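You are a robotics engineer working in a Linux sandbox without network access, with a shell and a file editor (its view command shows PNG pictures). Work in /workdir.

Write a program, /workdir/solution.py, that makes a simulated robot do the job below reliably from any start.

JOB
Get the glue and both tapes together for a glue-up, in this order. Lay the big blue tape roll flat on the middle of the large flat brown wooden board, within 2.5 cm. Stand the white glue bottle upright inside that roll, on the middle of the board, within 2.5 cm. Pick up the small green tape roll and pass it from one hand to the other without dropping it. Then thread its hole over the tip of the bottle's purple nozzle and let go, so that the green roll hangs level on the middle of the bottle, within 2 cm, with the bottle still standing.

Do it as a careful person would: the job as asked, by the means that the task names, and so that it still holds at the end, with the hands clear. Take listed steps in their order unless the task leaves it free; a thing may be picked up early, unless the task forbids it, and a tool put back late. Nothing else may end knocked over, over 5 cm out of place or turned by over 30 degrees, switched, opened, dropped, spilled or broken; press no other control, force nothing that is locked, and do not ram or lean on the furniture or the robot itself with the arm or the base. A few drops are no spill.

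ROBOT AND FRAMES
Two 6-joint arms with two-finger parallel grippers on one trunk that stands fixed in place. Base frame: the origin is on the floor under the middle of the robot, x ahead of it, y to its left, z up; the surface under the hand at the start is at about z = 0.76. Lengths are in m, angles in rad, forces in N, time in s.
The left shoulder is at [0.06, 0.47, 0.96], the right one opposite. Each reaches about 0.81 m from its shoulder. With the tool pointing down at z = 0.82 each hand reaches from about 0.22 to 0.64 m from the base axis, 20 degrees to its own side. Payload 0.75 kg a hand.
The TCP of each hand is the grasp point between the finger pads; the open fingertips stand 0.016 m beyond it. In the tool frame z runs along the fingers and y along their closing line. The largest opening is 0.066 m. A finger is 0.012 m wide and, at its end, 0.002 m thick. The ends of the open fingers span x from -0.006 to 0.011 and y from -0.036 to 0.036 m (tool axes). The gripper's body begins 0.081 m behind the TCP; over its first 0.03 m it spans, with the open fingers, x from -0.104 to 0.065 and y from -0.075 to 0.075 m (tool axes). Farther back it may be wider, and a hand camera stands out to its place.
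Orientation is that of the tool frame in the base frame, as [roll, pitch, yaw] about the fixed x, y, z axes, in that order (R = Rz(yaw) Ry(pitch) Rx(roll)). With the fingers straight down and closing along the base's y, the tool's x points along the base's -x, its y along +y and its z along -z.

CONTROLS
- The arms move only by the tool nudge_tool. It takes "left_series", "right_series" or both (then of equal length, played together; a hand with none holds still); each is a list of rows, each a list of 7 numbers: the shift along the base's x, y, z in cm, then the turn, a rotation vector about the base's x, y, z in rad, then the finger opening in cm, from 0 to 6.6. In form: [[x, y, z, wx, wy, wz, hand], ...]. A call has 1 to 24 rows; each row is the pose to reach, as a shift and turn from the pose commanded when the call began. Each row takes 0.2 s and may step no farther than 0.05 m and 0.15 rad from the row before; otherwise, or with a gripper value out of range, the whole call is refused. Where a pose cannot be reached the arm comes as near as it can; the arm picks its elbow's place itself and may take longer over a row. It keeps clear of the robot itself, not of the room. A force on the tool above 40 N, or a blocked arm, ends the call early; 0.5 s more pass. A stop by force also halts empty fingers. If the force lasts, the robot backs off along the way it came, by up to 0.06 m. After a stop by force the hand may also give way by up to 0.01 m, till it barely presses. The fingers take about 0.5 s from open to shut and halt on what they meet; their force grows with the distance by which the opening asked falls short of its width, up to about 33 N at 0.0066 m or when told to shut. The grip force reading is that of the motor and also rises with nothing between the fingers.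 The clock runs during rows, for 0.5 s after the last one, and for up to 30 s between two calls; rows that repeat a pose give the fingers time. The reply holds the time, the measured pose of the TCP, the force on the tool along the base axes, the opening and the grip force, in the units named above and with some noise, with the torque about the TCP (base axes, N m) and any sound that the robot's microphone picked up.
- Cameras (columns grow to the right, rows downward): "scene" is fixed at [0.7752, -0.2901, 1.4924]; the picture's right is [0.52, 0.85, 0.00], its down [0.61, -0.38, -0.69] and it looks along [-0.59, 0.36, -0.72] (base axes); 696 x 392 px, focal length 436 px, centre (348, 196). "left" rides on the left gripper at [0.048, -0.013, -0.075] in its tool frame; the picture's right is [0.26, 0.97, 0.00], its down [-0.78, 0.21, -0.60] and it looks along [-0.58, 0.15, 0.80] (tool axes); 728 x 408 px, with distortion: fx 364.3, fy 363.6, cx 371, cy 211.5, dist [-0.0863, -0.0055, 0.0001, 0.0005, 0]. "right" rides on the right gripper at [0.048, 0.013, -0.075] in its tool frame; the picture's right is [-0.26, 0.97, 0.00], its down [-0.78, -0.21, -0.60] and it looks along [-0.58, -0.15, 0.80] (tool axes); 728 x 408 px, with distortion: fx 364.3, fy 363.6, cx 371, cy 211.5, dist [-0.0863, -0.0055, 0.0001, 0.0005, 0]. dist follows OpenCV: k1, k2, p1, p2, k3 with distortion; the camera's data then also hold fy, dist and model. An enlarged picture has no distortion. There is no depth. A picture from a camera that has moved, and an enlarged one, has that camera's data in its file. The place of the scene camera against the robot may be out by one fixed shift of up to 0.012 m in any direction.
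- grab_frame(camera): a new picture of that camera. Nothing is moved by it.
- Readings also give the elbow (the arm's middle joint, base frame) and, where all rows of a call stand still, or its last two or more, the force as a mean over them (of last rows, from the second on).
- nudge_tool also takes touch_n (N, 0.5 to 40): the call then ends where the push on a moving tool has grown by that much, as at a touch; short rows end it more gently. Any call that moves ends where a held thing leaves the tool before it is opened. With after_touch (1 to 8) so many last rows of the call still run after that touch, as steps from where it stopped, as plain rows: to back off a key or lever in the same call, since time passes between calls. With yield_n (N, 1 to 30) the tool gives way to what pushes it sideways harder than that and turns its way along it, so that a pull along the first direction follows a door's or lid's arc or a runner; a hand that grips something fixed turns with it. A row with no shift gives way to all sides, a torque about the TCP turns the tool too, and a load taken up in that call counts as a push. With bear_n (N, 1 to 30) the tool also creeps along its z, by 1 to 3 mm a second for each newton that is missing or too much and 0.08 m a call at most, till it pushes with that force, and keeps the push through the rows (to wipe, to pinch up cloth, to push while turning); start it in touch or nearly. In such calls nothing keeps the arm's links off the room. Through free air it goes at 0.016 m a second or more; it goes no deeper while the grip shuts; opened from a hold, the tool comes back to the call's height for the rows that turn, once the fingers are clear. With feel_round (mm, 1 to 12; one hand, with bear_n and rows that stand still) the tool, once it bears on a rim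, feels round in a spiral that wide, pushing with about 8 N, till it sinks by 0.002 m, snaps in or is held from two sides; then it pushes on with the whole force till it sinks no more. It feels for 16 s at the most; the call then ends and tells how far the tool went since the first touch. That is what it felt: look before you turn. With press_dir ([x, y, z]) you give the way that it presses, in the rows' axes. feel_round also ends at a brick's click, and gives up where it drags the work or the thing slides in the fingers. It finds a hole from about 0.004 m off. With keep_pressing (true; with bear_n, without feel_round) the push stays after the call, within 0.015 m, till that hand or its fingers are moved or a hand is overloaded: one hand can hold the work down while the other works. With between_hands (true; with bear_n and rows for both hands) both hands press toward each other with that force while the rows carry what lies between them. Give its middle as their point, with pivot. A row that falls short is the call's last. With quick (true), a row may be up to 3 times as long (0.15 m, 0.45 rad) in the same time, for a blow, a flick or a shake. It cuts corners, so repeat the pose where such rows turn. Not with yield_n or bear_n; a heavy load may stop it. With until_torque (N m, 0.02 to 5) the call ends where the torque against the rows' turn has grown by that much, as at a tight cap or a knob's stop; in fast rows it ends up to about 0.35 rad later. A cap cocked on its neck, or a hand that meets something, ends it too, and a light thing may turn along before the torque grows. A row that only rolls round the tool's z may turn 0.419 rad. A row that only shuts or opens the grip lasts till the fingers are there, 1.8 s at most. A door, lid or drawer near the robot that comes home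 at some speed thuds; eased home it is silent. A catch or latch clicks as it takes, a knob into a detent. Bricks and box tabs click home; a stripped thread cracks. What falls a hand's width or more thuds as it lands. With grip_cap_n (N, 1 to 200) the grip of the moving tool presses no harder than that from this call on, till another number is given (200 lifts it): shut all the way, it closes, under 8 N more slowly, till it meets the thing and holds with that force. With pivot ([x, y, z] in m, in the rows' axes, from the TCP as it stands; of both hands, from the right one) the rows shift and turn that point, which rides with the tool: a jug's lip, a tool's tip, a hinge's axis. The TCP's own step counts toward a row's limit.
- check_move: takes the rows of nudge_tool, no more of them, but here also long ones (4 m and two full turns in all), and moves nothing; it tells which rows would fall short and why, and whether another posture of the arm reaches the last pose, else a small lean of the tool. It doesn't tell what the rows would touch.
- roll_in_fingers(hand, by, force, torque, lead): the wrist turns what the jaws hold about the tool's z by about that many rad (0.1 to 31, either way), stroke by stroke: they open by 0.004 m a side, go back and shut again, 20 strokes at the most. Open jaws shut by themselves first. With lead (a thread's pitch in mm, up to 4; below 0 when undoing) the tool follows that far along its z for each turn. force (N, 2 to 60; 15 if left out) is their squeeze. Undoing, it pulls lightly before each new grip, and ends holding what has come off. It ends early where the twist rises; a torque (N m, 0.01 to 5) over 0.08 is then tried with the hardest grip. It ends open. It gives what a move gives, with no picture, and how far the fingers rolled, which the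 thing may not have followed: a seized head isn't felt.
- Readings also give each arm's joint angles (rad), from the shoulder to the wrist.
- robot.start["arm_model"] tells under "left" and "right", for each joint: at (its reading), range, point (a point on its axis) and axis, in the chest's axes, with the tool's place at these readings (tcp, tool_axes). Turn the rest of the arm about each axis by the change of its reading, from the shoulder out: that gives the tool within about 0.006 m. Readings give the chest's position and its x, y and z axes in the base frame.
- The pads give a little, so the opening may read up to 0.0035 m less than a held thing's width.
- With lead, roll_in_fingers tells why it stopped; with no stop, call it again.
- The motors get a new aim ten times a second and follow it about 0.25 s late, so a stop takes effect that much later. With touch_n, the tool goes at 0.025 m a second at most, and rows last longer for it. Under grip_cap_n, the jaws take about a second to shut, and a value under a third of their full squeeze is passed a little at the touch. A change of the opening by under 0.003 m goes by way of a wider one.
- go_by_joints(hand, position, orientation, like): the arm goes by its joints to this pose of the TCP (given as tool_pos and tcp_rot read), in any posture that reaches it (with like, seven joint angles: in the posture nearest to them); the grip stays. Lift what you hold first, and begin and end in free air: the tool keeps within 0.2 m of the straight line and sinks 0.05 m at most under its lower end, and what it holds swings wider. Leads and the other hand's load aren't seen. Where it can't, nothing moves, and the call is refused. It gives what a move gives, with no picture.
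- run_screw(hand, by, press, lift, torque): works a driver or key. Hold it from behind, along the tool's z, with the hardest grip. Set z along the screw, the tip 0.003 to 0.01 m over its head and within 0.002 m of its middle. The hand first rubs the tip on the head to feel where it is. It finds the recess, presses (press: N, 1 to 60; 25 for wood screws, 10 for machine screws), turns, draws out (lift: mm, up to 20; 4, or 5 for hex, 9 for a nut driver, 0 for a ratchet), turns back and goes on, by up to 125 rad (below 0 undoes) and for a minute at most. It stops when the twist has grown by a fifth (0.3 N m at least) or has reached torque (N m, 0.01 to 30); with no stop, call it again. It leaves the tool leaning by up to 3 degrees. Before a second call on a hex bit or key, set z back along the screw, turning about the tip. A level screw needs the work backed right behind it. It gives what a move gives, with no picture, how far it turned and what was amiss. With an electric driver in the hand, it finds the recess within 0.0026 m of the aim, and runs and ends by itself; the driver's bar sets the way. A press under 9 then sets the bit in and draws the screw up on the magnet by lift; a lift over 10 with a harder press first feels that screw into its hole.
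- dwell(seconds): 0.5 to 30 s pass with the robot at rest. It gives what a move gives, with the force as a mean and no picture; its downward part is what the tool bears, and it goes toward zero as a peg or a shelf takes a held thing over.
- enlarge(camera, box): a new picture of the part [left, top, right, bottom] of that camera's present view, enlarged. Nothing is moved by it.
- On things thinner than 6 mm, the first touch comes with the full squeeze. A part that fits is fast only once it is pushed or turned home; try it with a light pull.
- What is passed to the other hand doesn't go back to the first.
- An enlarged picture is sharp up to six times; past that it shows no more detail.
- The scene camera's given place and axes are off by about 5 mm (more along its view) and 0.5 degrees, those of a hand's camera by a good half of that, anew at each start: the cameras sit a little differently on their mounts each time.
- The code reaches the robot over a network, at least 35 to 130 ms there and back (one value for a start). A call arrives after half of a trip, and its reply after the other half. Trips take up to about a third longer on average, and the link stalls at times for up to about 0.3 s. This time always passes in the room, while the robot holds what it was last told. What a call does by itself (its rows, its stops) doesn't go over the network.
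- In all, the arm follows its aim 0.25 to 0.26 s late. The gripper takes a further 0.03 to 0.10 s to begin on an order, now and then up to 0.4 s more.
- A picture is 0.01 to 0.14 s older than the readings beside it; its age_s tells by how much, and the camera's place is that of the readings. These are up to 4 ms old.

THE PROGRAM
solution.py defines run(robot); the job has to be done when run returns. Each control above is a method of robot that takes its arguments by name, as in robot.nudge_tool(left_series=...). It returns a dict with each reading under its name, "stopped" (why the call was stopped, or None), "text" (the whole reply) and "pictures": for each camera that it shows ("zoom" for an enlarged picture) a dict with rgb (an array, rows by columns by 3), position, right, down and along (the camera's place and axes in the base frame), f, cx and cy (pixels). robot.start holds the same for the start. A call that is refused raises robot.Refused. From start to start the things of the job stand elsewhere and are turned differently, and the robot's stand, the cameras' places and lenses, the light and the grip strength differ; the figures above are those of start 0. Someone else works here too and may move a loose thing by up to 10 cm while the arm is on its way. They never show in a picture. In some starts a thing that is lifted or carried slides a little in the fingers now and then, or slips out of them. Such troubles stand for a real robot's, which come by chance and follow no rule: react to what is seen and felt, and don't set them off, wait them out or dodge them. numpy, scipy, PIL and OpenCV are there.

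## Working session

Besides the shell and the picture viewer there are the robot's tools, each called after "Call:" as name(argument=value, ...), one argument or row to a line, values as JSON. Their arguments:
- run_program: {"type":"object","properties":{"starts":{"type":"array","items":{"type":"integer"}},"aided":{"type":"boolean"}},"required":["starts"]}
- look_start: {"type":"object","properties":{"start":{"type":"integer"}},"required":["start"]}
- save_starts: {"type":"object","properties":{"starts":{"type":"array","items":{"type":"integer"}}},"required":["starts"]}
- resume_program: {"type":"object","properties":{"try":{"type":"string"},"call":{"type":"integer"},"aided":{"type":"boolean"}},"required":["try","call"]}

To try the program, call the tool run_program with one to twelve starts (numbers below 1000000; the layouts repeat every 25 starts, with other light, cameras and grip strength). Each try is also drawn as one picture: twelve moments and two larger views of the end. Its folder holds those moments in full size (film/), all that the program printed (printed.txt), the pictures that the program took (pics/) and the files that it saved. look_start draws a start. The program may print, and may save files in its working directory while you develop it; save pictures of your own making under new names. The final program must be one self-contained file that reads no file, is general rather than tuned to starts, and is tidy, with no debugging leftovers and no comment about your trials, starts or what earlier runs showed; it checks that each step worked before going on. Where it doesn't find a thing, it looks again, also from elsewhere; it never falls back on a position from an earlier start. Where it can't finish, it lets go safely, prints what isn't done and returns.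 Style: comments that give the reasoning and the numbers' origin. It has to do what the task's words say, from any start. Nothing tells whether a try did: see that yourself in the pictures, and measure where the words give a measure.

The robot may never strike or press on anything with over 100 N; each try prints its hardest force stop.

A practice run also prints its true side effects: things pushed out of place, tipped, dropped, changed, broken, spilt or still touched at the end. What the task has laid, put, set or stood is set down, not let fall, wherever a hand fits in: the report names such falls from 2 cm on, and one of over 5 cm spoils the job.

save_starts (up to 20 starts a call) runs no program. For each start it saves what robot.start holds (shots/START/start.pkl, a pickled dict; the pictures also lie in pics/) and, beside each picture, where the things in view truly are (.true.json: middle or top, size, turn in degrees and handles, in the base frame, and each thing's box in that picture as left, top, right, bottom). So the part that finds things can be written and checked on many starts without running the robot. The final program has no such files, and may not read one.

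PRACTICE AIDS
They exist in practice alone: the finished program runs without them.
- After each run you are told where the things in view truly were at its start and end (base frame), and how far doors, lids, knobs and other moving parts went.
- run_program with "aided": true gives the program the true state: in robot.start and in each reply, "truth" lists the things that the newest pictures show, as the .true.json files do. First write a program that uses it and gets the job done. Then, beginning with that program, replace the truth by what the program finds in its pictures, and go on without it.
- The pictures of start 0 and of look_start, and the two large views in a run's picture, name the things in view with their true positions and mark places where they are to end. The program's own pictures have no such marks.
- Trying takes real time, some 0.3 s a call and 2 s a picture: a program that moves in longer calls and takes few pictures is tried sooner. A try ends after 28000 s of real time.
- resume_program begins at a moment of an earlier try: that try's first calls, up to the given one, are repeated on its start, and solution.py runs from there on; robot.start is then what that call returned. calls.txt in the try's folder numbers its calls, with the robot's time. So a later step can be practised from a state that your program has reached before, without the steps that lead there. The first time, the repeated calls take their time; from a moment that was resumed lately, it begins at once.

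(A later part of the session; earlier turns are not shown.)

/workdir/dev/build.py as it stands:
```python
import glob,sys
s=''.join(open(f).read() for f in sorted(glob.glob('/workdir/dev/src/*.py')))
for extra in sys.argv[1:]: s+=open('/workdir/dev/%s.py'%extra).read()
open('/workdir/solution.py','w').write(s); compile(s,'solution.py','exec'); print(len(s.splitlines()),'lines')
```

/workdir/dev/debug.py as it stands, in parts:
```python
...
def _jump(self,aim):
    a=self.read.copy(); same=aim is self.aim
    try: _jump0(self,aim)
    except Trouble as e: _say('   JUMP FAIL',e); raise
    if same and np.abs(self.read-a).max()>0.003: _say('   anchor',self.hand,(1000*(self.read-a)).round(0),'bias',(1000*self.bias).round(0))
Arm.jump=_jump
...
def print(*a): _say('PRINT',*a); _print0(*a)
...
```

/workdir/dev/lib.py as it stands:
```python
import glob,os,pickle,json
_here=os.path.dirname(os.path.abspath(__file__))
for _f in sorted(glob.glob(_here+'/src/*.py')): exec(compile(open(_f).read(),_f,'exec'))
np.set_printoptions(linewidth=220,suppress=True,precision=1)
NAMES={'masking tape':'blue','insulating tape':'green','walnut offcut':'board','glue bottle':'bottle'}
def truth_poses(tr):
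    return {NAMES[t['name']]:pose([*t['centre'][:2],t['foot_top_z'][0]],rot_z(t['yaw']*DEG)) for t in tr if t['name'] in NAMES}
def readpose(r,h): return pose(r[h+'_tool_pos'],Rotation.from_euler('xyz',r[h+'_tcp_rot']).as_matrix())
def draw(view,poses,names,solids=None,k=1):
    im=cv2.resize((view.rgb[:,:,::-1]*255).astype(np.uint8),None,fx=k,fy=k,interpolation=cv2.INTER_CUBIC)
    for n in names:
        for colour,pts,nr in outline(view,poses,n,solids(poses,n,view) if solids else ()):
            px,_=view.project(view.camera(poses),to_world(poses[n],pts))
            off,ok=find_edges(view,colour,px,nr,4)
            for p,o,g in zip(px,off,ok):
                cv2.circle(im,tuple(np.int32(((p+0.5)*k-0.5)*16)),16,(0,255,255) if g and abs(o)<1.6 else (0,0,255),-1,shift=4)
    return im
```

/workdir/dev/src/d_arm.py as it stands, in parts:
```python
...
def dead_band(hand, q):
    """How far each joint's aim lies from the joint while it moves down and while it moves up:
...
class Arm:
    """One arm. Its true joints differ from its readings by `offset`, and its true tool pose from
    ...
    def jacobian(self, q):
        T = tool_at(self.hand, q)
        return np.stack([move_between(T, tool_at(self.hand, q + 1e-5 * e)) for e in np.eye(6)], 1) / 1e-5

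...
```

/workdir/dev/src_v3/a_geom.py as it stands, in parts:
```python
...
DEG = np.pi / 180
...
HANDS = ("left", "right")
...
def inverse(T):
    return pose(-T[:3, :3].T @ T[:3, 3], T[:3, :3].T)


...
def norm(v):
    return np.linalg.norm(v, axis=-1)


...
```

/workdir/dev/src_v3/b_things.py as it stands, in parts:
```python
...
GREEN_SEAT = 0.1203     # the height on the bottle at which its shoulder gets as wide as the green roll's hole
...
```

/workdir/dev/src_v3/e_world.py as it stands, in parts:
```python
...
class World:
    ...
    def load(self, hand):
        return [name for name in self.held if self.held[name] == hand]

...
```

```bash
cd /workdir; cut -c1-300 runs/023_start119/trace.txt | sed -n '/PRINT drop/,$p' | grep -v "anchor\|doubt" | head -50
```

```text
PRINT drop at z 84 mm
PRINT Trouble: the left arm stopped: the held thing left the tool.
  look 24 c104 t93 s.blu=231/231 s.gre=132/145 s.boa=95/100 l.blu=11/24 l.gre=48/77 l.boa=15/16 r.blu=189/190 r.gre=163/169 r.boa=93/101 | blu[0.3 0.3 1.1] lean 0.1/0 | r[ 0.3 -0.7  0.2 -0.1  0.1 -0.2] | 
search bottle c107
watch right c119
 [ 3.  7.  3.  0.  3.  0.]]
take left bottle tilt 21 q[0.26, 0.32, 1.76, 0.29, 1.31, -1.57] c121
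  look 31 c128 t114 s.bot=94/143 l.bot=191/231 r.bot=74/108 | bot[ 0.1 -0.1  0. ] lean 90.1/90 | r[-0.7  0.2 -0.8 -0.1 -0.   0.3] | 
  look 32 c132 t117 s.bot=95/143 l.bot=178/207 r.bot=75/107 | bot[-0.3 -0.3  0.1] lean 90.1/90 | l[ 1.   0.4 -0.4 -0.3  0.4  0.1] | 
  look 33 c136 t120 s.bot=96/143 l.bot=210/233 r.bot=77/107 | bot[-0.3 -0.1  0.1] lean 90.1/90 |  | 
   glide miss [-1.1 -0.2 -2.6  6.8  4.8 -9.8]
search bottle c141
  look 37 c150 t126 s.bot=85/107 l.bot=115/131 r.bot=70/87 | bot[-0.1  0.5  0.5] lean 65.1/65 |  | grip[ -1.   2. 139.] w28.9
set_down left bottle c150
  look 38 c153 t126 s.blu=166/169 s.gre=88/105 s.boa=96/99 s.bot=50/60 l.gre=25/48 l.boa=0/2 l.bot=118/129 r.blu=110/160 r.gre=138/142 r.boa=84/91 r.bot=67/75 | blu[-0.   0.4  0.4] lean 0.1/0 |  | grip[ -1.   2. 139.] w28.9
PRINT Trouble: the left arm finds no clear way.
  look 39 c159 t138 s.blu=142/144 s.gre=67/90 s.boa=78/84 s.bot=17/55 l.gre=30/45 l.boa=31/32 l.bot=67/125 r.blu=103/154 r.gre=133/137 r.boa=81/86 | blu[ -5.9  24.4 -21. ] lean 0.1/0 | l[-0.5  0.8 -0.4  0.1  0.2  0.1] | grip[  1.  -2. 142.] w28.9
set_down left bottle c159
  look 40 c162 t138 s.blu=139/144 s.gre=67/90 s.boa=79/84 s.bot=18/57 l.gre=30/45 l.boa=29/33 l.bot=64/126 r.blu=98/153 r.gre=134/137 r.boa=82/86 | blu[ -6.9  24.8 -20. ] lean 0.1/0 |  | grip[  1.  -2. 142.] w28.9
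 [ 0.  0.  0.  0.  2. -3.]]
search bottle c168
  look 44 c177 t149 s.bot=12/87 l.bot=41/155 r.bot=20/99 | bot[-29.3 -16.1  -8.3] lean 1.1/32 |  | grip[  1.  -2. 142.] w28.9
PRINT Trouble: the glue bottle is not where it was.
  look 45 c183 t159 s.blu=142/144 s.gre=68/90 s.boa=79/84 s.bot=5/54 l.blu=57/57 l.boa=35/49 l.bot=72/125 r.blu=58/109 r.gre=107/109 r.boa=54/62 r.bot=12/60 | blu[26.6 15.3  7.4] lean 0.1/0 | l[ 2.5  1.3 -1.   0.4  0.1 -0.2] | grip[  0.  -2. 141.] w28.9
set_down left bottle c183
  look 46 c186 t159 s.blu=143/145 s.gre=67/90 s.boa=80/84 s.bot=5/57 l.blu=58/58 l.boa=35/46 l.bot=71/125 r.blu=58/108 r.gre=105/109 r.boa=55/61 r.bot=15/60 | blu[25.7 15.8  8.3] lean 0.1/0 |  | grip[  0.  -2. 141.] w28.9
 [ 0. -2.  2. -9.  3. -1.]]
search bottle c191
  look 50 c200 t166 s.blu=223/224 s.bot=81/97 l.blu=86/87 l.bot=147/151 r.blu=135/219 r.bot=45/77 | bot[ 0.3 -1.2  0.6] lean 31.2/31 | l[-2.3  0.6 -1.1 -0.2 -0.4 -0.1] | grip[ -0.  -1. 140.] w28.9
  look 51 c204 t174 s.blu=182/184 s.bot=78/89 l.blu=117/119 l.bot=150/152 r.blu=133/193 r.bot=71/94 | bot[-0.1  0.1 -0.2] lean 0.4/0 | l[-2.1 -0.4  0.9  0.1  0.1  0.2] | grip[ -0.  -1. 141.] w28.9
   STOP nudge_tool stopped in row 5 (left hand): the force on the tool passed its limit at 40 N (the readings are from after the stop); the commanded pose is now the measured one | t: 176.7
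left_tool_pos: [0.5162, 0.0658, 0.952]
left_tcp_rot: [-3.12, -0.309, 0.026]
left_wrist_force: [-20.3, 20.5, -9.1]
left_torque: [-0.29, -0.29, -0.05]
left_width: 0.0289
left_grasp_force: 26.8
left_joint angles: [0.803, 0.904, 0.0, 0.52, -0.241, 1.52, -2.321]
left_elbow: [0.2491, 0.2742, 1.09
PRINT Trouble: the left arm stopped: stopped in row 5 (left hand): the force on the tool passed its limit at 40 N (the readings are from after the stop); the commanded pose is now the measured one.
  look 52 c210 t180 s.blu=127/140 s.gre=101/113 s.boa=93/100 s.bot=63/68 l.blu=130/132 l.boa=61/64 l.bot=149/151 r.blu=81/112 r.gre=123/129 r.boa=71/80 r.bot=55/61 | blu[0.2 0.1 0.6] lean 0.2/0 |  | grip[ -0.  -1. 140.] w28.9
set_down left bottle c210
  look 53 c213 t180 s.blu=124/140 s.gre=107/114 s.boa=93/99 s.bot=68/70 l.blu=132/134 l.boa=61/64 l.bot=150/152 r.blu=82/112 r.gre=126/129 r.boa=70/81 r.bot=54/61 | blu[0.3 0.1 0.9] lean 0.2/0 |  | grip[ -0.  -1. 141.] w28.9
PRINT Trouble: the left arm finds no clear way.
  look 54 c218 t186 s.blu=126/139 s.gre=103/114 s.boa=96/99 s.bot=68/70 l.blu=132/134 l.boa=61/64 l.bot=149/151 r.blu=80/112 r.gre=127/129 r.boa=73/81 r.bot=53/61 | blu[0.3 0.1 0.5] lean 0.2/0 |  | grip[ -0.  -1. 140.] w28.9
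set_down left bottle c218
  look 55 c221 t186 s.blu=133/142 s.gre=101/114 s.boa=95/99 s.bot=67/70 l.blu=132/134 l.boa=61/64 l.bot=149/151 r.blu=81/112 r.gre=128/129 r.boa=70/81 r.bot=51/61 | blu[0.3 0.1 0.5] lean 0.2/0 |  | grip[ -0.  -1. 140.] w28.9
PRINT Trouble: the left arm finds no clear way.
  look 56 c226 t192 s.blu=134/142 s.gre=102/114 s.boa=95/99 s.bot=67/70 l.blu=133/135 l.boa=61/64 l.bot=149/151 r.blu=80/112 r.gre=126/129 r.boa=70/81 r.bot=51/61 | blu[0.4 0.2 0.6] lean 0.2/0 |  | grip[ -0.  -1. 140.] w28.9
set_down left bottle c226
```

View /workdir/runs/023_start119/film.png

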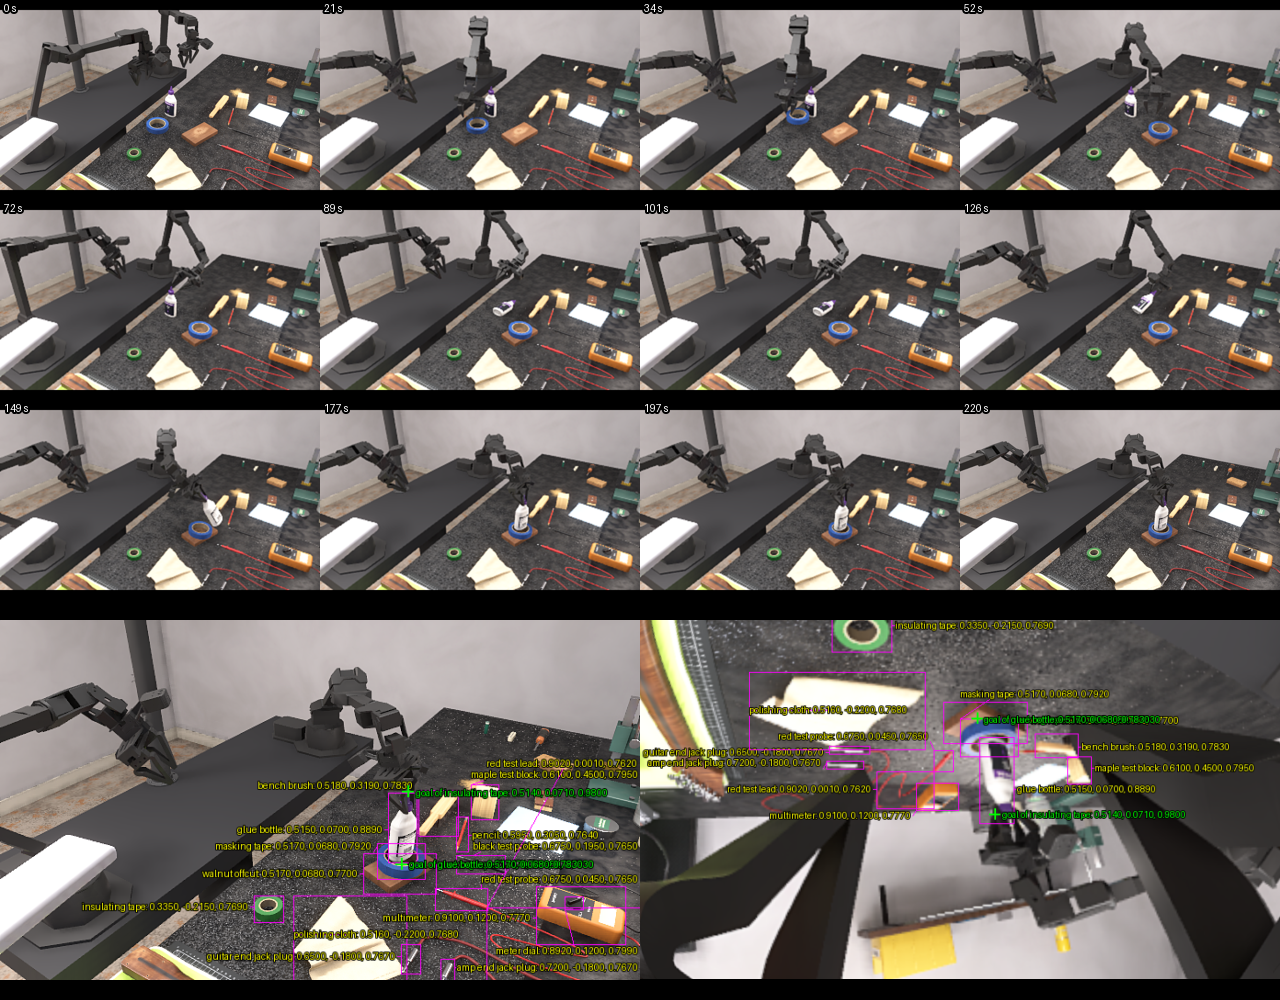

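```bash
cd /workdir && sed -i "s/,'bias',(1000\*self.bias).round(0))/)/" dev/debug.py && python3 dev/build.py debug && grep -c _TAB solution.py
```

```text
1768 lines
0
```

Call:
run_program(
  starts=[200,201,202,203,204,205,206,207,208,209,210,211],
  aided=false,
)

```text
start 200: the program ran to its end; ended at 251 s after 237 calls; force stops 0; side effects: none; picture: runs/024_start200/film.png
truly, at the start (base frame, m): masking tape middle [0.265, 0.043, 0.772], turned -7.0 degrees; walnut offcut middle [0.461, -0.036, 0.77], turned -94.0 degrees; glue bottle middle [0.433, 0.114, 0.847], turned 59.0 degrees; insulating tape middle [0.239, -0.222, 0.769], turned -41.0 degrees; bench brush middle [0.518, 0.269, 0.783], turned -90.0 degrees; pencil middle [0.595, 0.255, 0.764], turned -81.0 degrees; polishing cloth middle [0.516, -0.27, 0.768], its own corners [[0.456, -0.14, 0.761], [0.534, -0.291, 0.761], [0.559, -0.399, 0.761], [0.654, -0.259, 0.761]], 70% lying open
truly, at the end (base frame, m): masking tape middle [0.463, -0.035, 0.792], turned -33.0 degrees; walnut offcut middle [0.461, -0.036, 0.77], turned -94.0 degrees; glue bottle middle [0.463, -0.036, 0.867], turned 75.0 degrees; insulating tape middle [0.463, -0.036, 0.91], turned -110.0 degrees; polishing cloth middle [0.516, -0.27, 0.768], its own corners [[0.456, -0.14, 0.761], [0.534, -0.291, 0.761], [0.559, -0.399, 0.761], [0.654, -0.259, 0.761]], 70% lying open; bench brush middle [0.518, 0.269, 0.783], turned -90.0 degrees; red test probe middle [0.675, -0.005, 0.765], turned -90.0 degrees; pencil middle [0.595, 0.255, 0.764], turned -81.0 degrees; black test probe middle [0.675, 0.145, 0.765], turned -90.0 degrees; guitar end jack plug middle [0.65, -0.229, 0.767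], turned 179.0 degrees
The job is done.
looks 54 calls 237 real 395

start 201: the program ran to its end; ended at 222 s after 216 calls; force stops 0; side effects: none; picture: runs/024_start201/film.png
truly, at the start (base frame, m): masking tape middle [0.291, -0.036, 0.772], turned -114.0 degrees; walnut offcut middle [0.542, -0.026, 0.77], turned 83.0 degrees; glue bottle middle [0.437, 0.079, 0.847], turned -8.0 degrees; insulating tape middle [0.324, -0.263, 0.769], turned 5.0 degrees; bench brush middle [0.518, 0.269, 0.783], turned -90.0 degrees; pencil middle [0.595, 0.255, 0.764], turned -81.0 degrees; maple test block middle [0.61, 0.4, 0.795], turned -78.0 degrees; black test probe middle [0.675, 0.145, 0.765], turned -90.0 degrees
truly, at the end (base frame, m): masking tape middle [0.542, -0.026, 0.792], turned -176.0 degrees; walnut offcut middle [0.542, -0.026, 0.77], turned 83.0 degrees; glue bottle middle [0.544, -0.026, 0.867], turned -1.0 degrees; insulating tape middle [0.544, -0.026, 0.91], turned -99.0 degrees; pencil middle [0.595, 0.255, 0.764], turned -81.0 degrees; black test probe middle [0.675, 0.145, 0.765], turned -90.0 degrees; bench brush middle [0.518, 0.269, 0.783], turned -90.0 degrees; red test probe middle [0.675, -0.005, 0.765], turned -90.0 degrees; maple test block middle [0.61, 0.4, 0.795], turned -78.0 degrees; guitar end jack plug middle [0.65, -0.23, 0.767], turned 179.0 degrees; polishing cloth middle [0.516, -0.27, 0.768], its own corners [[0.455, -0.14, 0.761], [0.534, -0.291, 0.761], [0.558, -0.399, 0.761], [0.654, -0.259, 0.761]], 70% lying open; meter dial middle [0.892, 0.07, 0.799], turned to 0.0 degrees (shut 0.0, open 110.0); amp end jack plug middle [0.72, -0.23, 0.767], turned 178.0 degrees; wiping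 cloth middle [0.765, 0.395, 0.761], its own corners [[0.691, 0.49, 0.761], [0.67, 0.321, 0.761], [0.839, 0.3, 0.761], [0.86, 0.469, 0.761]], 100% lying open; multimeter middle [0.91, 0.07, 0.777], turned -90.0 degrees; black test lead middle [0.902, 0.189, 0.762]
truly, parts that move: meter dial turns from 0 (shut) to 110 (open) degrees: 0 at the start, 0 to 0 on the way, 0 at the end
The job is done.
looks 54 calls 216 real 368

start 202: the program ran to its end; ended at 281 s after 236 calls; force stops 0; side effects: none; picture: runs/024_start202/film.png
truly, at the start (base frame, m): masking tape middle [0.479, 0.542, 0.772], turned 46.0 degrees; walnut offcut middle [0.696, 0.639, 0.77], turned -112.0 degrees; glue bottle middle [0.45, 0.668, 0.847], turned 121.0 degrees; insulating tape middle [0.73, 0.313, 0.769], turned -1.0 degrees
truly, at the end (base frame, m): masking tape middle [0.699, 0.638, 0.792], turned -5.0 degrees; walnut offcut middle [0.697, 0.639, 0.77], turned -112.0 degrees; glue bottle middle [0.7, 0.639, 0.867], turned 136.0 degrees; insulating tape middle [0.7, 0.639, 0.91], turned 106.0 degrees; polishing cloth middle [0.91, 0.457, 0.768], its own corners [[0.774, 0.506, 0.761], [0.936, 0.455, 0.761], [1.031, 0.395, 0.761], [0.999, 0.563, 0.761]], 70% lying open; red test probe middle [0.834, 0.757, 0.765], turned -45.0 degrees; bench brush middle [0.53, 0.839, 0.783], turned -45.0 degrees; pencil middle [0.594, 0.884, 0.764], turned -36.0 degrees; black test probe middle [0.728, 0.863, 0.765], turned -45.0 degrees; guitar end jack plug middle [0.975, 0.58, 0.767], turned -136.0 degrees; amp end jack plug middle [1.025, 0.63, 0.767], turned -137.0 degrees
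truly, parts that move: tools drawer slides from 0 (shut) to 400 (open) mm: 0 at the start, 0 to 0 on the way, 0 at the end; meter dial turns from 0 (shut) to 110 (open) degrees: 0 at the start, 0 to 0 on the way, 0 at the end
The job is done.
looks 59 calls 236 real 398

start 203: the program ran to its end; ended at 205 s after 217 calls; force stops 0; side effects: none; picture: runs/024_start203/film.png
truly, at the start (base frame, m): masking tape middle [0.328, 0.019, 0.772], turned 46.0 degrees; walnut offcut middle [0.56, -0.022, 0.77], turned 75.0 degrees; glue bottle middle [0.4, 0.162, 0.847], turned 102.0 degrees; insulating tape middle [0.338, -0.363, 0.769], turned -149.0 degrees; bench brush middle [0.568, 0.219, 0.783], turned -90.0 degrees; pencil middle [0.645, 0.205, 0.764], turned -81.0 degrees
truly, at the end (base frame, m): masking tape middle [0.56, -0.021, 0.792], turned -3.0 degrees; walnut offcut middle [0.56, -0.022, 0.77], turned 75.0 degrees; glue bottle middle [0.561, -0.021, 0.867], turned 73.0 degrees; insulating tape middle [0.561, -0.021, 0.91], turned 170.0 degrees; bench brush middle [0.568, 0.219, 0.783], turned -90.0 degrees; pencil middle [0.645, 0.205, 0.764], turned -81.0 degrees; red test probe middle [0.725, -0.055, 0.765], turned -90.0 degrees; black test probe middle [0.725, 0.095, 0.765], turned -90.0 degrees; polishing cloth middle [0.566, -0.32, 0.768], its own corners [[0.505, -0.19, 0.761], [0.584, -0.341, 0.761], [0.608, -0.449, 0.761], [0.704, -0.309, 0.761]], 70% lying open; guitar end jack plug middle [0.7, -0.28, 0.767], turned 179.0 degrees; maple test block middle [0.66, 0.35, 0.795], turned -78.0 degrees
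truly, parts that move: meter dial turns from 0 (shut) to 110 (open) degrees: 0 at the start, 0 to 0 on the way, 0 at the end
The job is done.
looks 47 calls 217 real 354

start 204: the program ran to its end; ended at 216 s after 214 calls; force stops 0; side effects: none; picture: runs/024_start204/film.png
truly, at the start (base frame, m): masking tape middle [0.254, -0.081, 0.772], turned -180.0 degrees; walnut offcut middle [0.484, -0.036, 0.77], turned 175.0 degrees; glue bottle middle [0.447, 0.123, 0.847], turned -88.0 degrees; insulating tape middle [0.339, -0.217, 0.769], turned -34.0 degrees; polishing cloth middle [0.516, -0.27, 0.768], its own corners [[0.456, -0.14, 0.761], [0.534, -0.291, 0.761], [0.559, -0.399, 0.761], [0.654, -0.259, 0.761]], 70% lying open; bench brush middle [0.518, 0.269, 0.783], turned -90.0 degrees; pencil middle [0.595, 0.255, 0.764], turned -81.0 degrees; guitar end jack plug middle [0.65, -0.229, 0.767], turned 179.0 degrees
truly, at the end (base frame, m): masking tape middle [0.485, -0.035, 0.792], turned 169.0 degrees; walnut offcut middle [0.484, -0.036, 0.77], turned 175.0 degrees; glue bottle middle [0.485, -0.036, 0.867], turned -119.0 degrees; insulating tape middle [0.485, -0.036, 0.91], turned -112.0 degrees; bench brush middle [0.518, 0.269, 0.783], turned -90.0 degrees; red test probe middle [0.675, -0.005, 0.765], turned -90.0 degrees; pencil middle [0.595, 0.255, 0.764], turned -81.0 degrees; polishing cloth middle [0.516, -0.27, 0.768], its own corners [[0.456, -0.14, 0.761], [0.534, -0.291, 0.761], [0.559, -0.399, 0.761], [0.654, -0.259, 0.761]], 70% lying open; black test probe middle [0.675, 0.145, 0.765], turned -90.0 degrees; guitar end jack plug middle [0.65, -0.229, 0.767], turned 179.0 degrees; amp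 end jack plug middle [0.72, -0.23, 0.767], turned 178.0 degrees
truly, parts that move: meter dial turns from 0 (shut) to 110 (open) degrees: 0 at the start, 0 to 0 on the way, 0 at the end
The job is done.
looks 48 calls 214 real 341

start 205: the program ran to its end; ended at 227 s after 225 calls; force stops 0; side effects: none; picture: runs/024_start205/film.png
truly, at the start (base frame, m): masking tape middle [0.33, -0.03, 0.772], turned -90.0 degrees; walnut offcut middle [0.504, 0.024, 0.77], turned 120.0 degrees; glue bottle middle [0.266, 0.092, 0.847], turned -126.0 degrees; insulating tape middle [0.343, -0.148, 0.769], turned 88.0 degrees; bench brush middle [0.518, 0.269, 0.783], turned -90.0 degrees; pencil middle [0.595, 0.255, 0.764], turned -81.0 degrees; maple test block middle [0.61, 0.4, 0.795], turned -78.0 degrees; polishing cloth middle [0.516, -0.27, 0.768], its own corners [[0.455, -0.14, 0.761], [0.534, -0.291, 0.761], [0.558, -0.399, 0.761], [0.654, -0.259, 0.761]], 70% lying open; black test probe middle [0.675, 0.145, 0.765], turned -90.0 degrees
truly, at the end (base frame, m): masking tape middle [0.506, 0.024, 0.792], turned -34.0 degrees; walnut offcut middle [0.504, 0.024, 0.77], turned 120.0 degrees; glue bottle middle [0.507, 0.024, 0.867], turned -164.0 degrees; insulating tape middle [0.507, 0.024, 0.91], turned -38.0 degrees; bench brush middle [0.518, 0.269, 0.783], turned -90.0 degrees; pencil middle [0.595, 0.255, 0.764], turned -81.0 degrees; black test probe middle [0.675, 0.145, 0.765], turned -90.0 degrees; red test probe middle [0.675, -0.005, 0.765], turned -90.0 degrees; polishing cloth middle [0.516, -0.27, 0.768], its own corners [[0.455, -0.14, 0.761], [0.534, -0.291, 0.761], [0.558, -0.399, 0.761],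 [0.654, -0.259, 0.761]], 70% lying open; maple test block middle [0.61, 0.4, 0.795], turned -78.0 degrees; guitar neck middle [0.539, -0.507, 0.787], turned -90.0 degrees; guitar end jack plug middle [0.65, -0.23, 0.767], turned 179.0 degrees; amp end jack plug middle [0.72, -0.23, 0.767], turned 178.0 degrees; wiping cloth middle [0.765, 0.395, 0.761], its own corners [[0.691, 0.49, 0.761], [0.67, 0.321, 0.761], [0.839, 0.3, 0.761], [0.86, 0.469, 0.761]], 100% lying open; meter dial middle [0.892, 0.07, 0.799], turned to 0.0 degrees (shut 0.0, open 110.0)
truly, parts that move: guitar volume knob turns from 0 (shut) to 270 (open) degrees: 270 at the start, 270 to 270 on the way, 270 at the end; inner tone knob turns from 0 (shut) to 270 (open) degrees: 135 at the start, 135 to 135 on the way, 135 at the end; outer tone knob turns from 0 (shut) to 270 (open) degrees: 270 at the start, 270 to 270 on the way, 270 at the end; meter dial turns from 0 (shut) to 110 (open) degrees: 0 at the start, 0 to 0 on the way, 0 at the end
The job is done.
looks 49 calls 225 real 372

start 206: the program ran to its end; ended at 249 s after 220 calls; force stops 0; side effects: none; picture: runs/024_start206/film.png
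truly, at the start (base frame, m): masking tape middle [0.306, -0.019, 0.772], turned -18.0 degrees; walnut offcut middle [0.483, -0.079, 0.77], turned -167.0 degrees; glue bottle middle [0.448, 0.087, 0.847], turned 77.0 degrees; insulating tape middle [0.32, -0.17, 0.769], turned -13.0 degrees; bench brush middle [0.518, 0.169, 0.783], turned -90.0 degrees; pencil middle [0.595, 0.155, 0.764], turned -81.0 degrees; maple test block middle [0.61, 0.3, 0.795], turned -78.0 degrees; polishing cloth middle [0.516, -0.37, 0.768], its own corners [[0.456, -0.24, 0.761], [0.534, -0.391, 0.761], [0.559, -0.499, 0.761], [0.654, -0.359, 0.761]], 70% lying open
truly, at the end (base frame, m): masking tape middle [0.483, -0.078, 0.792], turned -42.0 degrees; walnut offcut middle [0.483, -0.079, 0.77], turned -167.0 degrees; glue bottle middle [0.484, -0.078, 0.867], turned 60.0 degrees; insulating tape middle [0.484, -0.078, 0.91], turned -83.0 degrees; bench brush middle [0.518, 0.169, 0.783], turned -90.0 degrees; pencil middle [0.595, 0.155, 0.764], turned -81.0 degrees; black test probe middle [0.675, 0.045, 0.765], turned -90.0 degrees; red test probe middle [0.675, -0.105, 0.765], turned -90.0 degrees; maple test block middle [0.61, 0.3, 0.795], turned -78.0 degrees; polishing cloth middle [0.516, -0.37, 0.768], its own corners [[0.456, -0.24, 0.761], [0.534, -0.391, 0.761], [0.559, -0.499, 0.761], [0.654, -0.359, 0.761]], 70% lying open; guitar end jack plug middle [0.65, -0.329, 0.767], turned 179.0 degrees
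truly, parts that move: meter dial turns from 0 (shut) to 110 (open) degrees: 0 at the start, 0 to 0 on the way, 0 at the end
The job is done.
looks 57 calls 220 real 406

start 207: the program ran to its end; ended at 312 s after 251 calls; force stops 0; side effects: none; picture: runs/024_start207/film.png
truly, at the start (base frame, m): masking tape middle [0.019, -0.722, 0.772], turned -104.0 degrees; walnut offcut middle [0.003, -0.972, 0.77], turned -29.0 degrees; glue bottle middle [0.253, -0.839, 0.847], turned -99.0 degrees; insulating tape middle [-0.222, -0.694, 0.769], turned -21.0 degrees
truly, at the end (base frame, m): masking tape middle [0.002, -0.972, 0.792], turned -75.0 degrees; walnut offcut middle [0.003, -0.972, 0.77], turned -29.0 degrees; glue bottle middle [0.003, -0.972, 0.867], turned -150.0 degrees; insulating tape middle [0.003, -0.972, 0.91], turned -26.0 degrees; polishing cloth middle [-0.221, -0.966, 0.768], its own corners [[-0.09, -0.905, 0.761], [-0.241, -0.984, 0.761], [-0.35, -1.008, 0.761], [-0.209, -1.104, 0.761]], 70% lying open; guitar end jack plug middle [-0.18, -1.1, 0.767], turned 89.0 degrees; red test probe middle [0.044, -1.125, 0.765], turned 180.0 degrees; amp end jack plug middle [-0.18, -1.17, 0.767], turned 88.0 degrees; black test probe middle [0.194, -1.125, 0.765], turned 180.0 degrees; pencil middle [0.305, -1.045, 0.764], turned -171.0 degrees; guitar neck middle [-0.457, -0.989, 0.787], turned 180.0 degrees; bench brush middle [0.319, -0.968, 0.783], turned 180.0 degrees
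truly, parts that move: meter dial turns from 0 (shut) to 110 (open) degrees: 0 at the start, 0 to 0 on the way, 0 at the end; tools drawer slides from 0 (shut) to 400 (open) mm: 0 at the start, 0 to 0 on the way, 0 at the end
Trouble: something has moved.
The job is done.
looks 60 calls 251 real 388

start 208: the program ran to its end; ended at 236 s after 227 calls; force stops 0; side effects: none; picture: runs/024_start208/film.png
truly, at the start (base frame, m): masking tape middle [0.296, 0.015, 0.772], turned -155.0 degrees; walnut offcut middle [0.516, 0.091, 0.77], turned 8.0 degrees; glue bottle middle [0.297, 0.196, 0.847], turned -24.0 degrees; insulating tape middle [0.259, -0.181, 0.769], turned 124.0 degrees; polishing cloth middle [0.516, -0.22, 0.768], its own corners [[0.456, -0.09, 0.761], [0.534, -0.241, 0.761], [0.559, -0.349, 0.761], [0.654, -0.209, 0.761]], 70% lying open; bench brush middle [0.518, 0.319, 0.783], turned -90.0 degrees
truly, at the end (base frame, m): masking tape middle [0.517, 0.091, 0.792], turned -127.0 degrees; walnut offcut middle [0.516, 0.091, 0.77], turned 8.0 degrees; glue bottle middle [0.518, 0.09, 0.867], turned 14.0 degrees; insulating tape middle [0.518, 0.09, 0.91], turned -33.0 degrees; bench brush middle [0.518, 0.319, 0.783], turned -90.0 degrees; pencil middle [0.595, 0.305, 0.764], turned -81.0 degrees; black test probe middle [0.675, 0.195, 0.765], turned -90.0 degrees; maple test block middle [0.61, 0.45, 0.795], turned -78.0 degrees; red test probe middle [0.675, 0.045, 0.765], turned -90.0 degrees; wiping cloth middle [0.765, 0.445, 0.761], its own corners [[0.691, 0.54, 0.761], [0.67, 0.371, 0.761], [0.839, 0.35, 0.761], [0.86, 0.519, 0.761]], 100% lying open; meter dial middle [0.892, 0.12, 0.799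], turned to 0.0 degrees (shut 0.0, open 110.0); guitar end jack plug middle [0.65, -0.179, 0.767], turned 179.0 degrees; black test lead middle [0.902, 0.239, 0.762]; polishing cloth middle [0.516, -0.22, 0.768], its own corners [[0.456, -0.09, 0.761], [0.534, -0.241, 0.761], [0.559, -0.349, 0.761], [0.654, -0.209, 0.761]], 70% lying open
truly, parts that move: meter dial turns from 0 (shut) to 110 (open) degrees: 0 at the start, 0 to 0 on the way, 0 at the end
The job is done.
looks 50 calls 227 real 383

start 209: the program ran to its end; ended at 257 s after 239 calls; force stops 0; side effects: none; picture: runs/024_start209/film.png
truly, at the start (base frame, m): masking tape middle [0.256, 0.082, 0.772], turned -159.0 degrees; walnut offcut middle [0.465, -0.047, 0.77], turned 81.0 degrees; glue bottle middle [0.368, 0.121, 0.847], turned -95.0 degrees; insulating tape middle [0.332, -0.282, 0.769], turned 145.0 degrees; bench brush middle [0.518, 0.269, 0.783], turned -90.0 degrees; pencil middle [0.595, 0.255, 0.764], turned -81.0 degrees; maple test block middle [0.61, 0.4, 0.795], turned -78.0 degrees; polishing cloth middle [0.516, -0.27, 0.768], its own corners [[0.455, -0.14, 0.761], [0.534, -0.291, 0.761], [0.558, -0.399, 0.761], [0.654, -0.259, 0.761]], 70% lying open; black test probe middle [0.675, 0.145, 0.765], turned -90.0 degrees
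truly, at the end (base frame, m): masking tape middle [0.466, -0.047, 0.792], turned 164.0 degrees; walnut offcut middle [0.465, -0.047, 0.77], turned 81.0 degrees; glue bottle middle [0.466, -0.046, 0.867], turned -120.0 degrees; insulating tape middle [0.467, -0.047, 0.91], turned 62.0 degrees; bench brush middle [0.518, 0.269, 0.783], turned -90.0 degrees; polishing cloth middle [0.516, -0.27, 0.768], its own corners [[0.455, -0.14, 0.761], [0.534, -0.291, 0.761], [0.558, -0.399, 0.761], [0.654, -0.259, 0.761]], 70% lying open; red test probe middle [0.675, -0.005, 0.765], turned -90.0 degrees; pencil middle [0.595, 0.255, 0.764], turned -81.0 degrees; black test probe middle [0.675, 0.145, 0.765], turned -90.0 degrees; guitar end jack plug middle [0.65, -0.23, 0.767], turned 179.0 degrees
Trouble: something has moved.
The job is done.
looks 57 calls 239 real 418

start 210: the program ran to its end; ended at 267 s after 263 calls; force stops 0; side effects: none; picture: runs/024_start210/film.png
truly, at the start (base frame, m): masking tape middle [0.303, 0.0, 0.772], turned 94.0 degrees; walnut offcut middle [0.5, -0.031, 0.77], turned -43.0 degrees; glue bottle middle [0.405, 0.151, 0.847], turned -48.0 degrees; insulating tape middle [0.309, -0.235, 0.769], turned -96.0 degrees; bench brush middle [0.518, 0.269, 0.783], turned -90.0 degrees; polishing cloth middle [0.516, -0.27, 0.768], its own corners [[0.456, -0.14, 0.761], [0.534, -0.291, 0.761], [0.559, -0.399, 0.761], [0.654, -0.259, 0.761]], 70% lying open; pencil middle [0.595, 0.255, 0.764], turned -81.0 degrees; guitar end jack plug middle [0.65, -0.229, 0.767], turned 179.0 degrees
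truly, at the end (base frame, m): masking tape middle [0.5, -0.031, 0.792], turned 90.0 degrees; walnut offcut middle [0.5, -0.031, 0.77], turned -43.0 degrees; glue bottle middle [0.5, -0.033, 0.867], turned -106.0 degrees; insulating tape middle [0.5, -0.033, 0.91], turned -116.0 degrees; polishing cloth middle [0.516, -0.27, 0.768], its own corners [[0.456, -0.14, 0.761], [0.534, -0.291, 0.761], [0.559, -0.399, 0.761], [0.654, -0.259, 0.761]], 70% lying open; red test probe middle [0.675, -0.005, 0.765], turned -90.0 degrees; bench brush middle [0.518, 0.269, 0.783], turned -90.0 degrees; pencil middle [0.595, 0.255, 0.764], turned -81.0 degrees; black test probe middle [0.675, 0.145, 0.765], turned -90.0 degrees; guitar end jack plug middle [0.65, -0.229, 0.767], turned 179.0 degrees; amp end jack plug middle [0.72, -0.23, 0.767], turned 178.0 degrees
truly, parts that move: meter dial turns from 0 (shut) to 110 (open) degrees: 0 at the start, 0 to 0 on the way, 0 at the end; first tuning key turns from 0 (shut) to 360 (open) degrees: 0 at the start, 0 to 0 on the way, 0 at the end
Trouble: something has moved.
The job is done.
looks 57 calls 263 real 463

start 211: the program ran to its end; ended at 255 s after 234 calls; force stops 0; side effects: none; picture: runs/024_start211/film.png
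truly, at the start (base frame, m): masking tape middle [0.3, 0.006, 0.772], turned 71.0 degrees; walnut offcut middle [0.501, 0.009, 0.77], turned -12.0 degrees; glue bottle middle [0.456, 0.119, 0.847], turned -30.0 degrees; insulating tape middle [0.355, -0.179, 0.769], turned -110.0 degrees; bench brush middle [0.518, 0.319, 0.783], turned -90.0 degrees; polishing cloth middle [0.516, -0.22, 0.768], its own corners [[0.455, -0.09, 0.761], [0.534, -0.241, 0.761], [0.559, -0.349, 0.761], [0.654, -0.209, 0.761]], 70% lying open; pencil middle [0.595, 0.305, 0.764], turned -81.0 degrees
truly, at the end (base frame, m): masking tape middle [0.5, 0.01, 0.792], turned 89.0 degrees; walnut offcut middle [0.501, 0.009, 0.77], turned -12.0 degrees; glue bottle middle [0.502, 0.009, 0.867], turned -90.0 degrees; insulating tape middle [0.502, 0.009, 0.91], turned -116.0 degrees; polishing cloth middle [0.516, -0.22, 0.768], its own corners [[0.455, -0.09, 0.761], [0.534, -0.241, 0.761], [0.559, -0.349, 0.761], [0.654, -0.209, 0.761]], 70% lying open; red test probe middle [0.675, 0.045, 0.765], turned -90.0 degrees; guitar end jack plug middle [0.65, -0.18, 0.767], turned 179.0 degrees; black test probe middle [0.675, 0.195, 0.765], turned -90.0 degrees; bench brush middle [0.518, 0.319, 0.783], turned -90.0 degrees; pencil middle [0.595, 0.305, 0.764], turned -81.0 degrees; amp end jack plug middle [0.72, -0.18, 0.767], turned 178.0 degrees
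truly, parts that move: guitar volume knob turns from 0 (shut) to 270 (open) degrees: 270 at the start, 270 to 270 on the way, 270 at the end; inner tone knob turns from 0 (shut) to 270 (open) degrees: 135 at the start, 135 to 135 on the way, 135 at the end; outer tone knob turns from 0 (shut) to 270 (open) degrees: 270 at the start, 270 to 270 on the way, 270 at the end; meter dial turns from 0 (shut) to 110 (open) degrees: 0 at the start, 0 to 0 on the way, 0 at the end
The job is done.
looks 51 calls 234 real 443
```

```bash
cd /workdir; python3 dev/summ.py 24 | cut -c1-330; cat > dev/q3.py <<'E'
from lib import *
# slides: change of the grip pose between successive looks of one hold
for r in sorted(sum([glob.glob('/workdir/runs/%03d_*'%int(a)) for a in __import__('sys').argv[1:]],[])):
    L=pickle.load(open(r+'/log.pkl','rb')); out=[]
    for a,b in zip(L,L[1:]):
        for n,h in a['held'].items():
            if b['held'].get(n)==h:
                ga,gb=(inverse(e['poses'][n])@e['poses'][h] for e in (a,b))
                d=1000*norm(ga[:3,3]-gb[:3,3]); t=np.arccos(np.clip(ga[2,:3]@gb[2,:3],-1,1))/DEG
                dw=1000*(b['width'][h]-a['width'][h])
                if (d>2.5 and n=='bottle') or abs(ga[2,3]-gb[2,3])>0.002 or abs(norm(ga[:2,3])-norm(gb[:2,3]))>0.002 or t>2.5 or abs(dw)>0.8: out.append('%d:%s d%.0f t%.0f dw%.1f'%(b['n'],n,d,t,dw))
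    if out: print(r.split('/')[-1],out)
E
cd dev; python3 q3.py 18 20 24
```

```text
024_start200 n=54 Rblu15 Lbot60 19:miss6 22:miss7 Rgre0 31:doubt left 33:doubt left 35:doubt left Lgre90 54:The job is done. ||    seat[  0.   -0.2 119.8] tip[ 0.1 -1.2]
024_start201 n=54 Rblu30 9:doubt right 11:doubt right 13:doubt right 15:doubt right 18:doubt right Rbot45 23:miss9 24:doubt left 24:doubt right Rgre0 Lgre90 54:The job is done. ||    seat[  0.2   0.5 120.1] tip[0.5 0.7]
024_start202 n=59 Lblu30 5:doubt right 16:doubt right Lbot60 22:doubt right Lgre30 36:park left green c132 Rgre15 Lgre90 59:The job is done. ||    seat[  0.3  -0.3 120. ] tip[ 0.1 -1.2]
024_start203 n=47 Rblu30 Rbot60 19:miss8 Rgre0 Lgre89 47:The job is done. ||    seat[  0.3  -0.2 120. ] tip[ 0.3 -0.3]
024_start204 n=48 Rblu15 11:doubt left 14:doubt left Lbot60 20:miss6 Rgre0 Lgre90 48:The job is done. ||    seat[ -0.3  -0.1 119.9] tip[-0.7 -0.3]
024_start205 n=49 Lblu15 5:corr11/4.7 Rbot45 18:miss9 21:miss8 Rgre0 Lgre89 49:The job is done. ||    seat[  0.1   0.2 119.8] tip[-0.   0.7]
024_start206 n=57 Rblu15 Rbot45 19:miss9 Rgre0 Lgre90 39:doubt left 39:doubt right 42:doubt left 42:doubt right 45:doubt left 45:doubt right 48:doubt left 48:doubt right 55:doubt right 57:The job is done. ||    seat[  0.   -0.1 119.9] tip[-0.3 -0.1]
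024_start207 n=60 Rblu0 5:corr11/1.5 5:search blue c21 8:!something has moved. Rblu0 Rbot60 Rgre0 37:park right green c139 Lgre15 42:corr11/1.3 Rgre90 60:The job is done. ||    seat[ -0.    0.3 120.1] tip[0.  1.9]
024_start208 n=50 Lblu15 8:doubt right Lbot60 16:search bottle c73 Rgre0 Lgre90 50:The job is done. ||    seat[ -0.   -0.3 120. ] tip[-0.5  0. ]
024_start209 n=57 Rblu15 5:search blue c27 8:!something has moved. Rblu15 Rbot45 23:miss9 Rgre0 Lgre89 43:doubt left 43:doubt right 46:doubt left 46:doubt right 49:doubt left 49:doubt right 57:The job is done. ||    seat[  0.3  -1.1 120. ] tip[ 0.6 -3.2]
024_start210 n=57 Rblu15 5:search blue c27 8:!something has moved. Rblu15 Lbot60 Rgre0 Lgre90 57:The job is done. ||    seat[ -0.2  -0.5 119.9] tip[-0.8  0.2]
024_start211 n=51 Lblu15 11:miss10 Lbot45 Rgre0 Lgre90 51:The job is done. ||    seat[  0.3  -0.2 119.8] tip[ 0.2 -0.9]
018_start13 ['40:green d2 t1 dw0.0']
018_start15 ['38:green d3 t0 dw0.0']
018_start17 ['39:green d3 t0 dw0.0']
018_start6 ['40:green d3 t1 dw0.0']
018_start9 ['38:green d3 t1 dw0.0']
020_start20 ['39:green d3 t1 dw0.0']
020_start21 ['41:green d3 t1 dw0.0']
020_start23 ['42:green d5 t1 dw0.0']
020_start28 ['44:green d3 t0 dw0.0']
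020_start43 ['44:green d3 t0 dw0.0']
```

```bash
cd /workdir && for r in 018 020 024; do echo $r $(cat runs/${r}_*/trace.txt | grep "glide miss" | python3 -c "
import sys,numpy as np
v=np.array([np.linalg.norm(np.array(l.split('[')[1].strip(']\n').split(),float)[:3]) for l in sys.stdin]); print(len(v),(v>4).sum(),(v>6).sum(),v.max().round(1))") looks $(cat runs/${r}_*/trace.txt | grep -c "^  look"); done; for s in 201:23 205:18 205:21 211:11 200:22; do grep -B2 -A3 "^  look ${s#*:} " runs/024_start${s%:*}/trace.txt | cut -c1-150; echo; done
```

```text
018 135 20 7 10.9 looks 626
020 118 21 10 10.4 looks 557
024 116 22 10 9.8 looks 556
   glide miss [-0.2 -0.9 -1.8 -1.4 -3.6 -2.3]
  look 22 c77 t74 s.bot=164/166 l.bot=104/130 r.bot=183/203 |  |  | 
  look 23 c81 t78 s.bot=163/166 l.bot=43/85 r.bot=142/180 |  |  | 
   glide miss [ -2.8  -1.2  -8.2 -17.4   8.5   6.5]
  look 24 c86 t83 s.bot=134/140 l.bot=52/95 r.bot=113/160 |  |  | grip[ -1.  -2. 144.] w29.0
set_down right bottle c86

  look 16 c74 t71 s.bot=165/193 l.bot=120/142 r.bot=206/211 |  | l[-1.9  0.7 -2.3  0.2 -0.   0.3] r[ 0.1 -0.2 -5.2 -0.4  0.2 -0.1] | 
  look 17 c78 t75 s.bot=166/193 l.bot=118/140 r.bot=200/203 |  |  | 
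  look 18 c82 t78 s.bot=159/185 l.bot=118/140 r.bot=135/165 |  |  | 
   glide miss [  0.1  -1.   -9.3 -19.    4.    3.4]
  look 19 c87 t84 s.bot=148/164 l.bot=44/57 r.bot=109/135 |  |  | grip[ -2.  -1. 144.] w28.7
set_down right bottle c87

  look 20 c90 t84 s.blu=230/234 s.gre=69/70 s.boa=79/90 s.bot=139/159 l.blu=174/184 l.boa=69/78 l.bot=39/55 r.bot=106/134 |  |  | grip[ -2.  -1. 144.]
   anchor right [-0. -3. -1.  0.  0.  0.]
  look 21 c95 t91 s.blu=177/183 s.bot=93/95 l.blu=162/162 l.bot=126/169 r.bot=116/133 |  | r[-0.   0.6  0.6  0.6  0.3 -0.1] | grip[ -2.  -2. 144.] w28
   glide miss [  0.   -1.8  -7.5 -13.4   8.   -3.2]
  look 22 c99 t94 s.blu=174/181 s.bot=93/94 l.blu=162/163 l.bot=125/167 r.bot=121/133 |  |  | grip[ -2.  -2. 144.] w28.7
   glide miss [-0.7 -0.5 -1.8 -4.9  1.1  7.8]

   anchor left [-1. -2. -6.  0.  4. -4.]
  look 10 c47 t44 s.blu=186/189 s.boa=101/106 l.blu=133/192 l.boa=24/30 r.blu=173/177 r.boa=119/140 |  | l[-1.  -0.7 -1.3  0.1  0.1  0.3] | grip[-45. 
  look 11 c51 t47 s.blu=181/184 s.boa=101/108 l.blu=131/193 l.boa=25/31 r.blu=173/177 r.boa=115/140 |  |  | grip[-45. -11.  22.] w17.6
   glide miss [-2.7  3.1 -8.9 10.2 10.6  1.6]
  look 12 c55 t50 s.blu=175/179 s.boa=74/79 l.blu=127/187 l.boa=19/20 r.blu=193/193 r.boa=88/101 |  |  | grip[-45. -11.  22.] w17.6
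  look 13 c59 t53 s.blu=177/180 s.boa=72/77 l.blu=128/190 l.boa=16/19 r.blu=192/192 r.boa=88/103 |  |  | grip[-45. -11.  22.] w17.6

  look 21 c95 t85 s.blu=236/242 s.gre=101/108 s.boa=94/101 s.bot=90/103 l.blu=144/145 l.gre=42/67 l.boa=14/22 l.bot=113/147 r.blu=128/165 r.gre=61/61 
   anchor left [ 0. -2. -3.  0.  4.  0.]
  look 22 c100 t92 s.blu=177/183 s.bot=116/126 l.blu=81/87 l.bot=117/144 r.blu=160/165 r.bot=101/159 |  |  | grip[  5.   1. 139.] w28.9
   glide miss [-1.6  0.2 -6.9  9.8  5.2 -8.8]
  look 23 c104 t95 s.blu=180/184 s.bot=117/125 l.blu=76/81 l.bot=115/143 r.blu=163/166 r.bot=106/131 |  |  | grip[  5.   1. 139.] w28.9
  look 24 c108 t98 s.blu=179/185 s.bot=115/127 l.blu=80/86 l.bot=117/143 r.blu=159/162 r.bot=102/129 |  |  | grip[  5.   1. 139.] w28.9
```

```bash
cd /workdir && cat > dev/q2.py <<'E'
from lib import *
R={}
for r in sorted(glob.glob('/workdir/runs/018_*')+glob.glob('/workdir/runs/020_*')+glob.glob('/workdir/runs/024_*')):
    L=pickle.load(open(r+'/log.pkl','rb'))
    for h in HANDS:
        for a,b in zip(L,L[1:]):
            if b['calls']-a['calls']>5: continue
            A,B=a['arms'][h],b['arms'][h]
            load=([n for n,x in b['held'].items() if x==h] or ['none'])[0]
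            if load!='none' and len(b['names'])==2:
                base=b['poses']['board'][2,3]+0.02+(GREEN_SEAT if load=='green' else 0)
                if b['poses'][load][2,3]-base<0.002: continue
            d=B['aim']-A['aim']; dq=B['read']-A['read']
            band=dead_band(h,B['read']); Jz=Arm.jacobian(type('A',(),dict(hand=h))(),B['read'])[2]
            for j in (1,2,4):
                if abs(d[j])>1e-6 and abs(dq[j])>0.002:
                    up=int(dq[j]>0)
                    R.setdefault((load,j,up),[]).append((Jz[j],1000*(B['aim'][j]-B['read'][j]-band[up,j])))
for k in sorted(R):
    x=np.array(R[k]); g=(x[:,0]@x[:,1])/(x[:,0]@x[:,0])
    print(k,len(x),'lever %.2f'%x[:,0].mean(),'res mean %.1f sd %.1f'%(x[:,1].mean(),x[:,1].std()),'gain %.1f rest %.1f'%(g,(x[:,1]-g*x[:,0]).std()))
E
cd dev && python3 q2.py
```

```text
('blue', 1, 0) 47 lever -0.51 res mean -1.9 sd 7.5 gain 3.4 rest 7.5
('blue', 1, 1) 84 lever -0.58 res mean -3.2 sd 3.0 gain 5.6 rest 3.0
('blue', 2, 0) 98 lever -0.31 res mean 1.1 sd 5.9 gain -4.0 rest 5.9
('blue', 2, 1) 42 lever -0.32 res mean 1.0 sd 5.5 gain -2.9 rest 5.5
('blue', 4, 0) 51 lever -0.04 res mean -2.3 sd 5.3 gain 24.5 rest 5.5
('blue', 4, 1) 87 lever -0.03 res mean -2.6 sd 4.7 gain 70.0 rest 4.5
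('bottle', 1, 0) 66 lever -0.57 res mean -0.6 sd 17.5 gain 1.5 rest 17.5
('bottle', 1, 1) 104 lever -0.61 res mean -6.7 sd 2.9 gain 11.1 rest 2.8
('bottle', 2, 0) 81 lever -0.37 res mean 1.8 sd 8.0 gain -5.5 rest 7.9
('bottle', 2, 1) 102 lever -0.38 res mean -1.3 sd 4.8 gain 3.2 rest 4.8
('bottle', 4, 0) 104 lever -0.04 res mean -1.2 sd 4.8 gain 38.6 rest 4.1
('bottle', 4, 1) 68 lever -0.02 res mean -1.2 sd 4.7 gain 36.2 rest 4.0
('green', 1, 0) 112 lever -0.52 res mean 10.3 sd 17.8 gain -20.5 rest 17.3
('green', 1, 1) 204 lever -0.62 res mean -1.3 sd 4.6 gain 2.2 rest 4.6
('green', 2, 0) 199 lever -0.35 res mean -0.4 sd 4.8 gain 0.9 rest 4.8
('green', 2, 1) 91 lever -0.38 res mean -2.7 sd 6.2 gain 7.1 rest 6.2
('green', 4, 0) 204 lever -0.16 res mean -1.1 sd 3.3 gain 6.7 rest 3.3
('green', 4, 1) 108 lever -0.09 res mean -1.9 sd 4.0 gain 11.1 rest 4.1
('none', 1, 0) 129 lever -0.55 res mean 1.7 sd 4.1 gain -2.7 rest 4.2
('none', 1, 1) 309 lever -0.51 res mean 0.8 sd 2.5 gain -0.9 rest 2.5
('none', 2, 0) 187 lever -0.37 res mean -0.0 sd 6.0 gain 0.6 rest 5.9
('none', 2, 1) 246 lever -0.27 res mean -0.1 sd 3.8 gain 0.4 rest 3.8
('none', 4, 0) 261 lever -0.03 res mean -1.8 sd 4.1 gain 10.2 rest 4.1
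('none', 4, 1) 181 lever -0.11 res mean -0.0 sd 4.0 gain 2.6 rest 3.9
```

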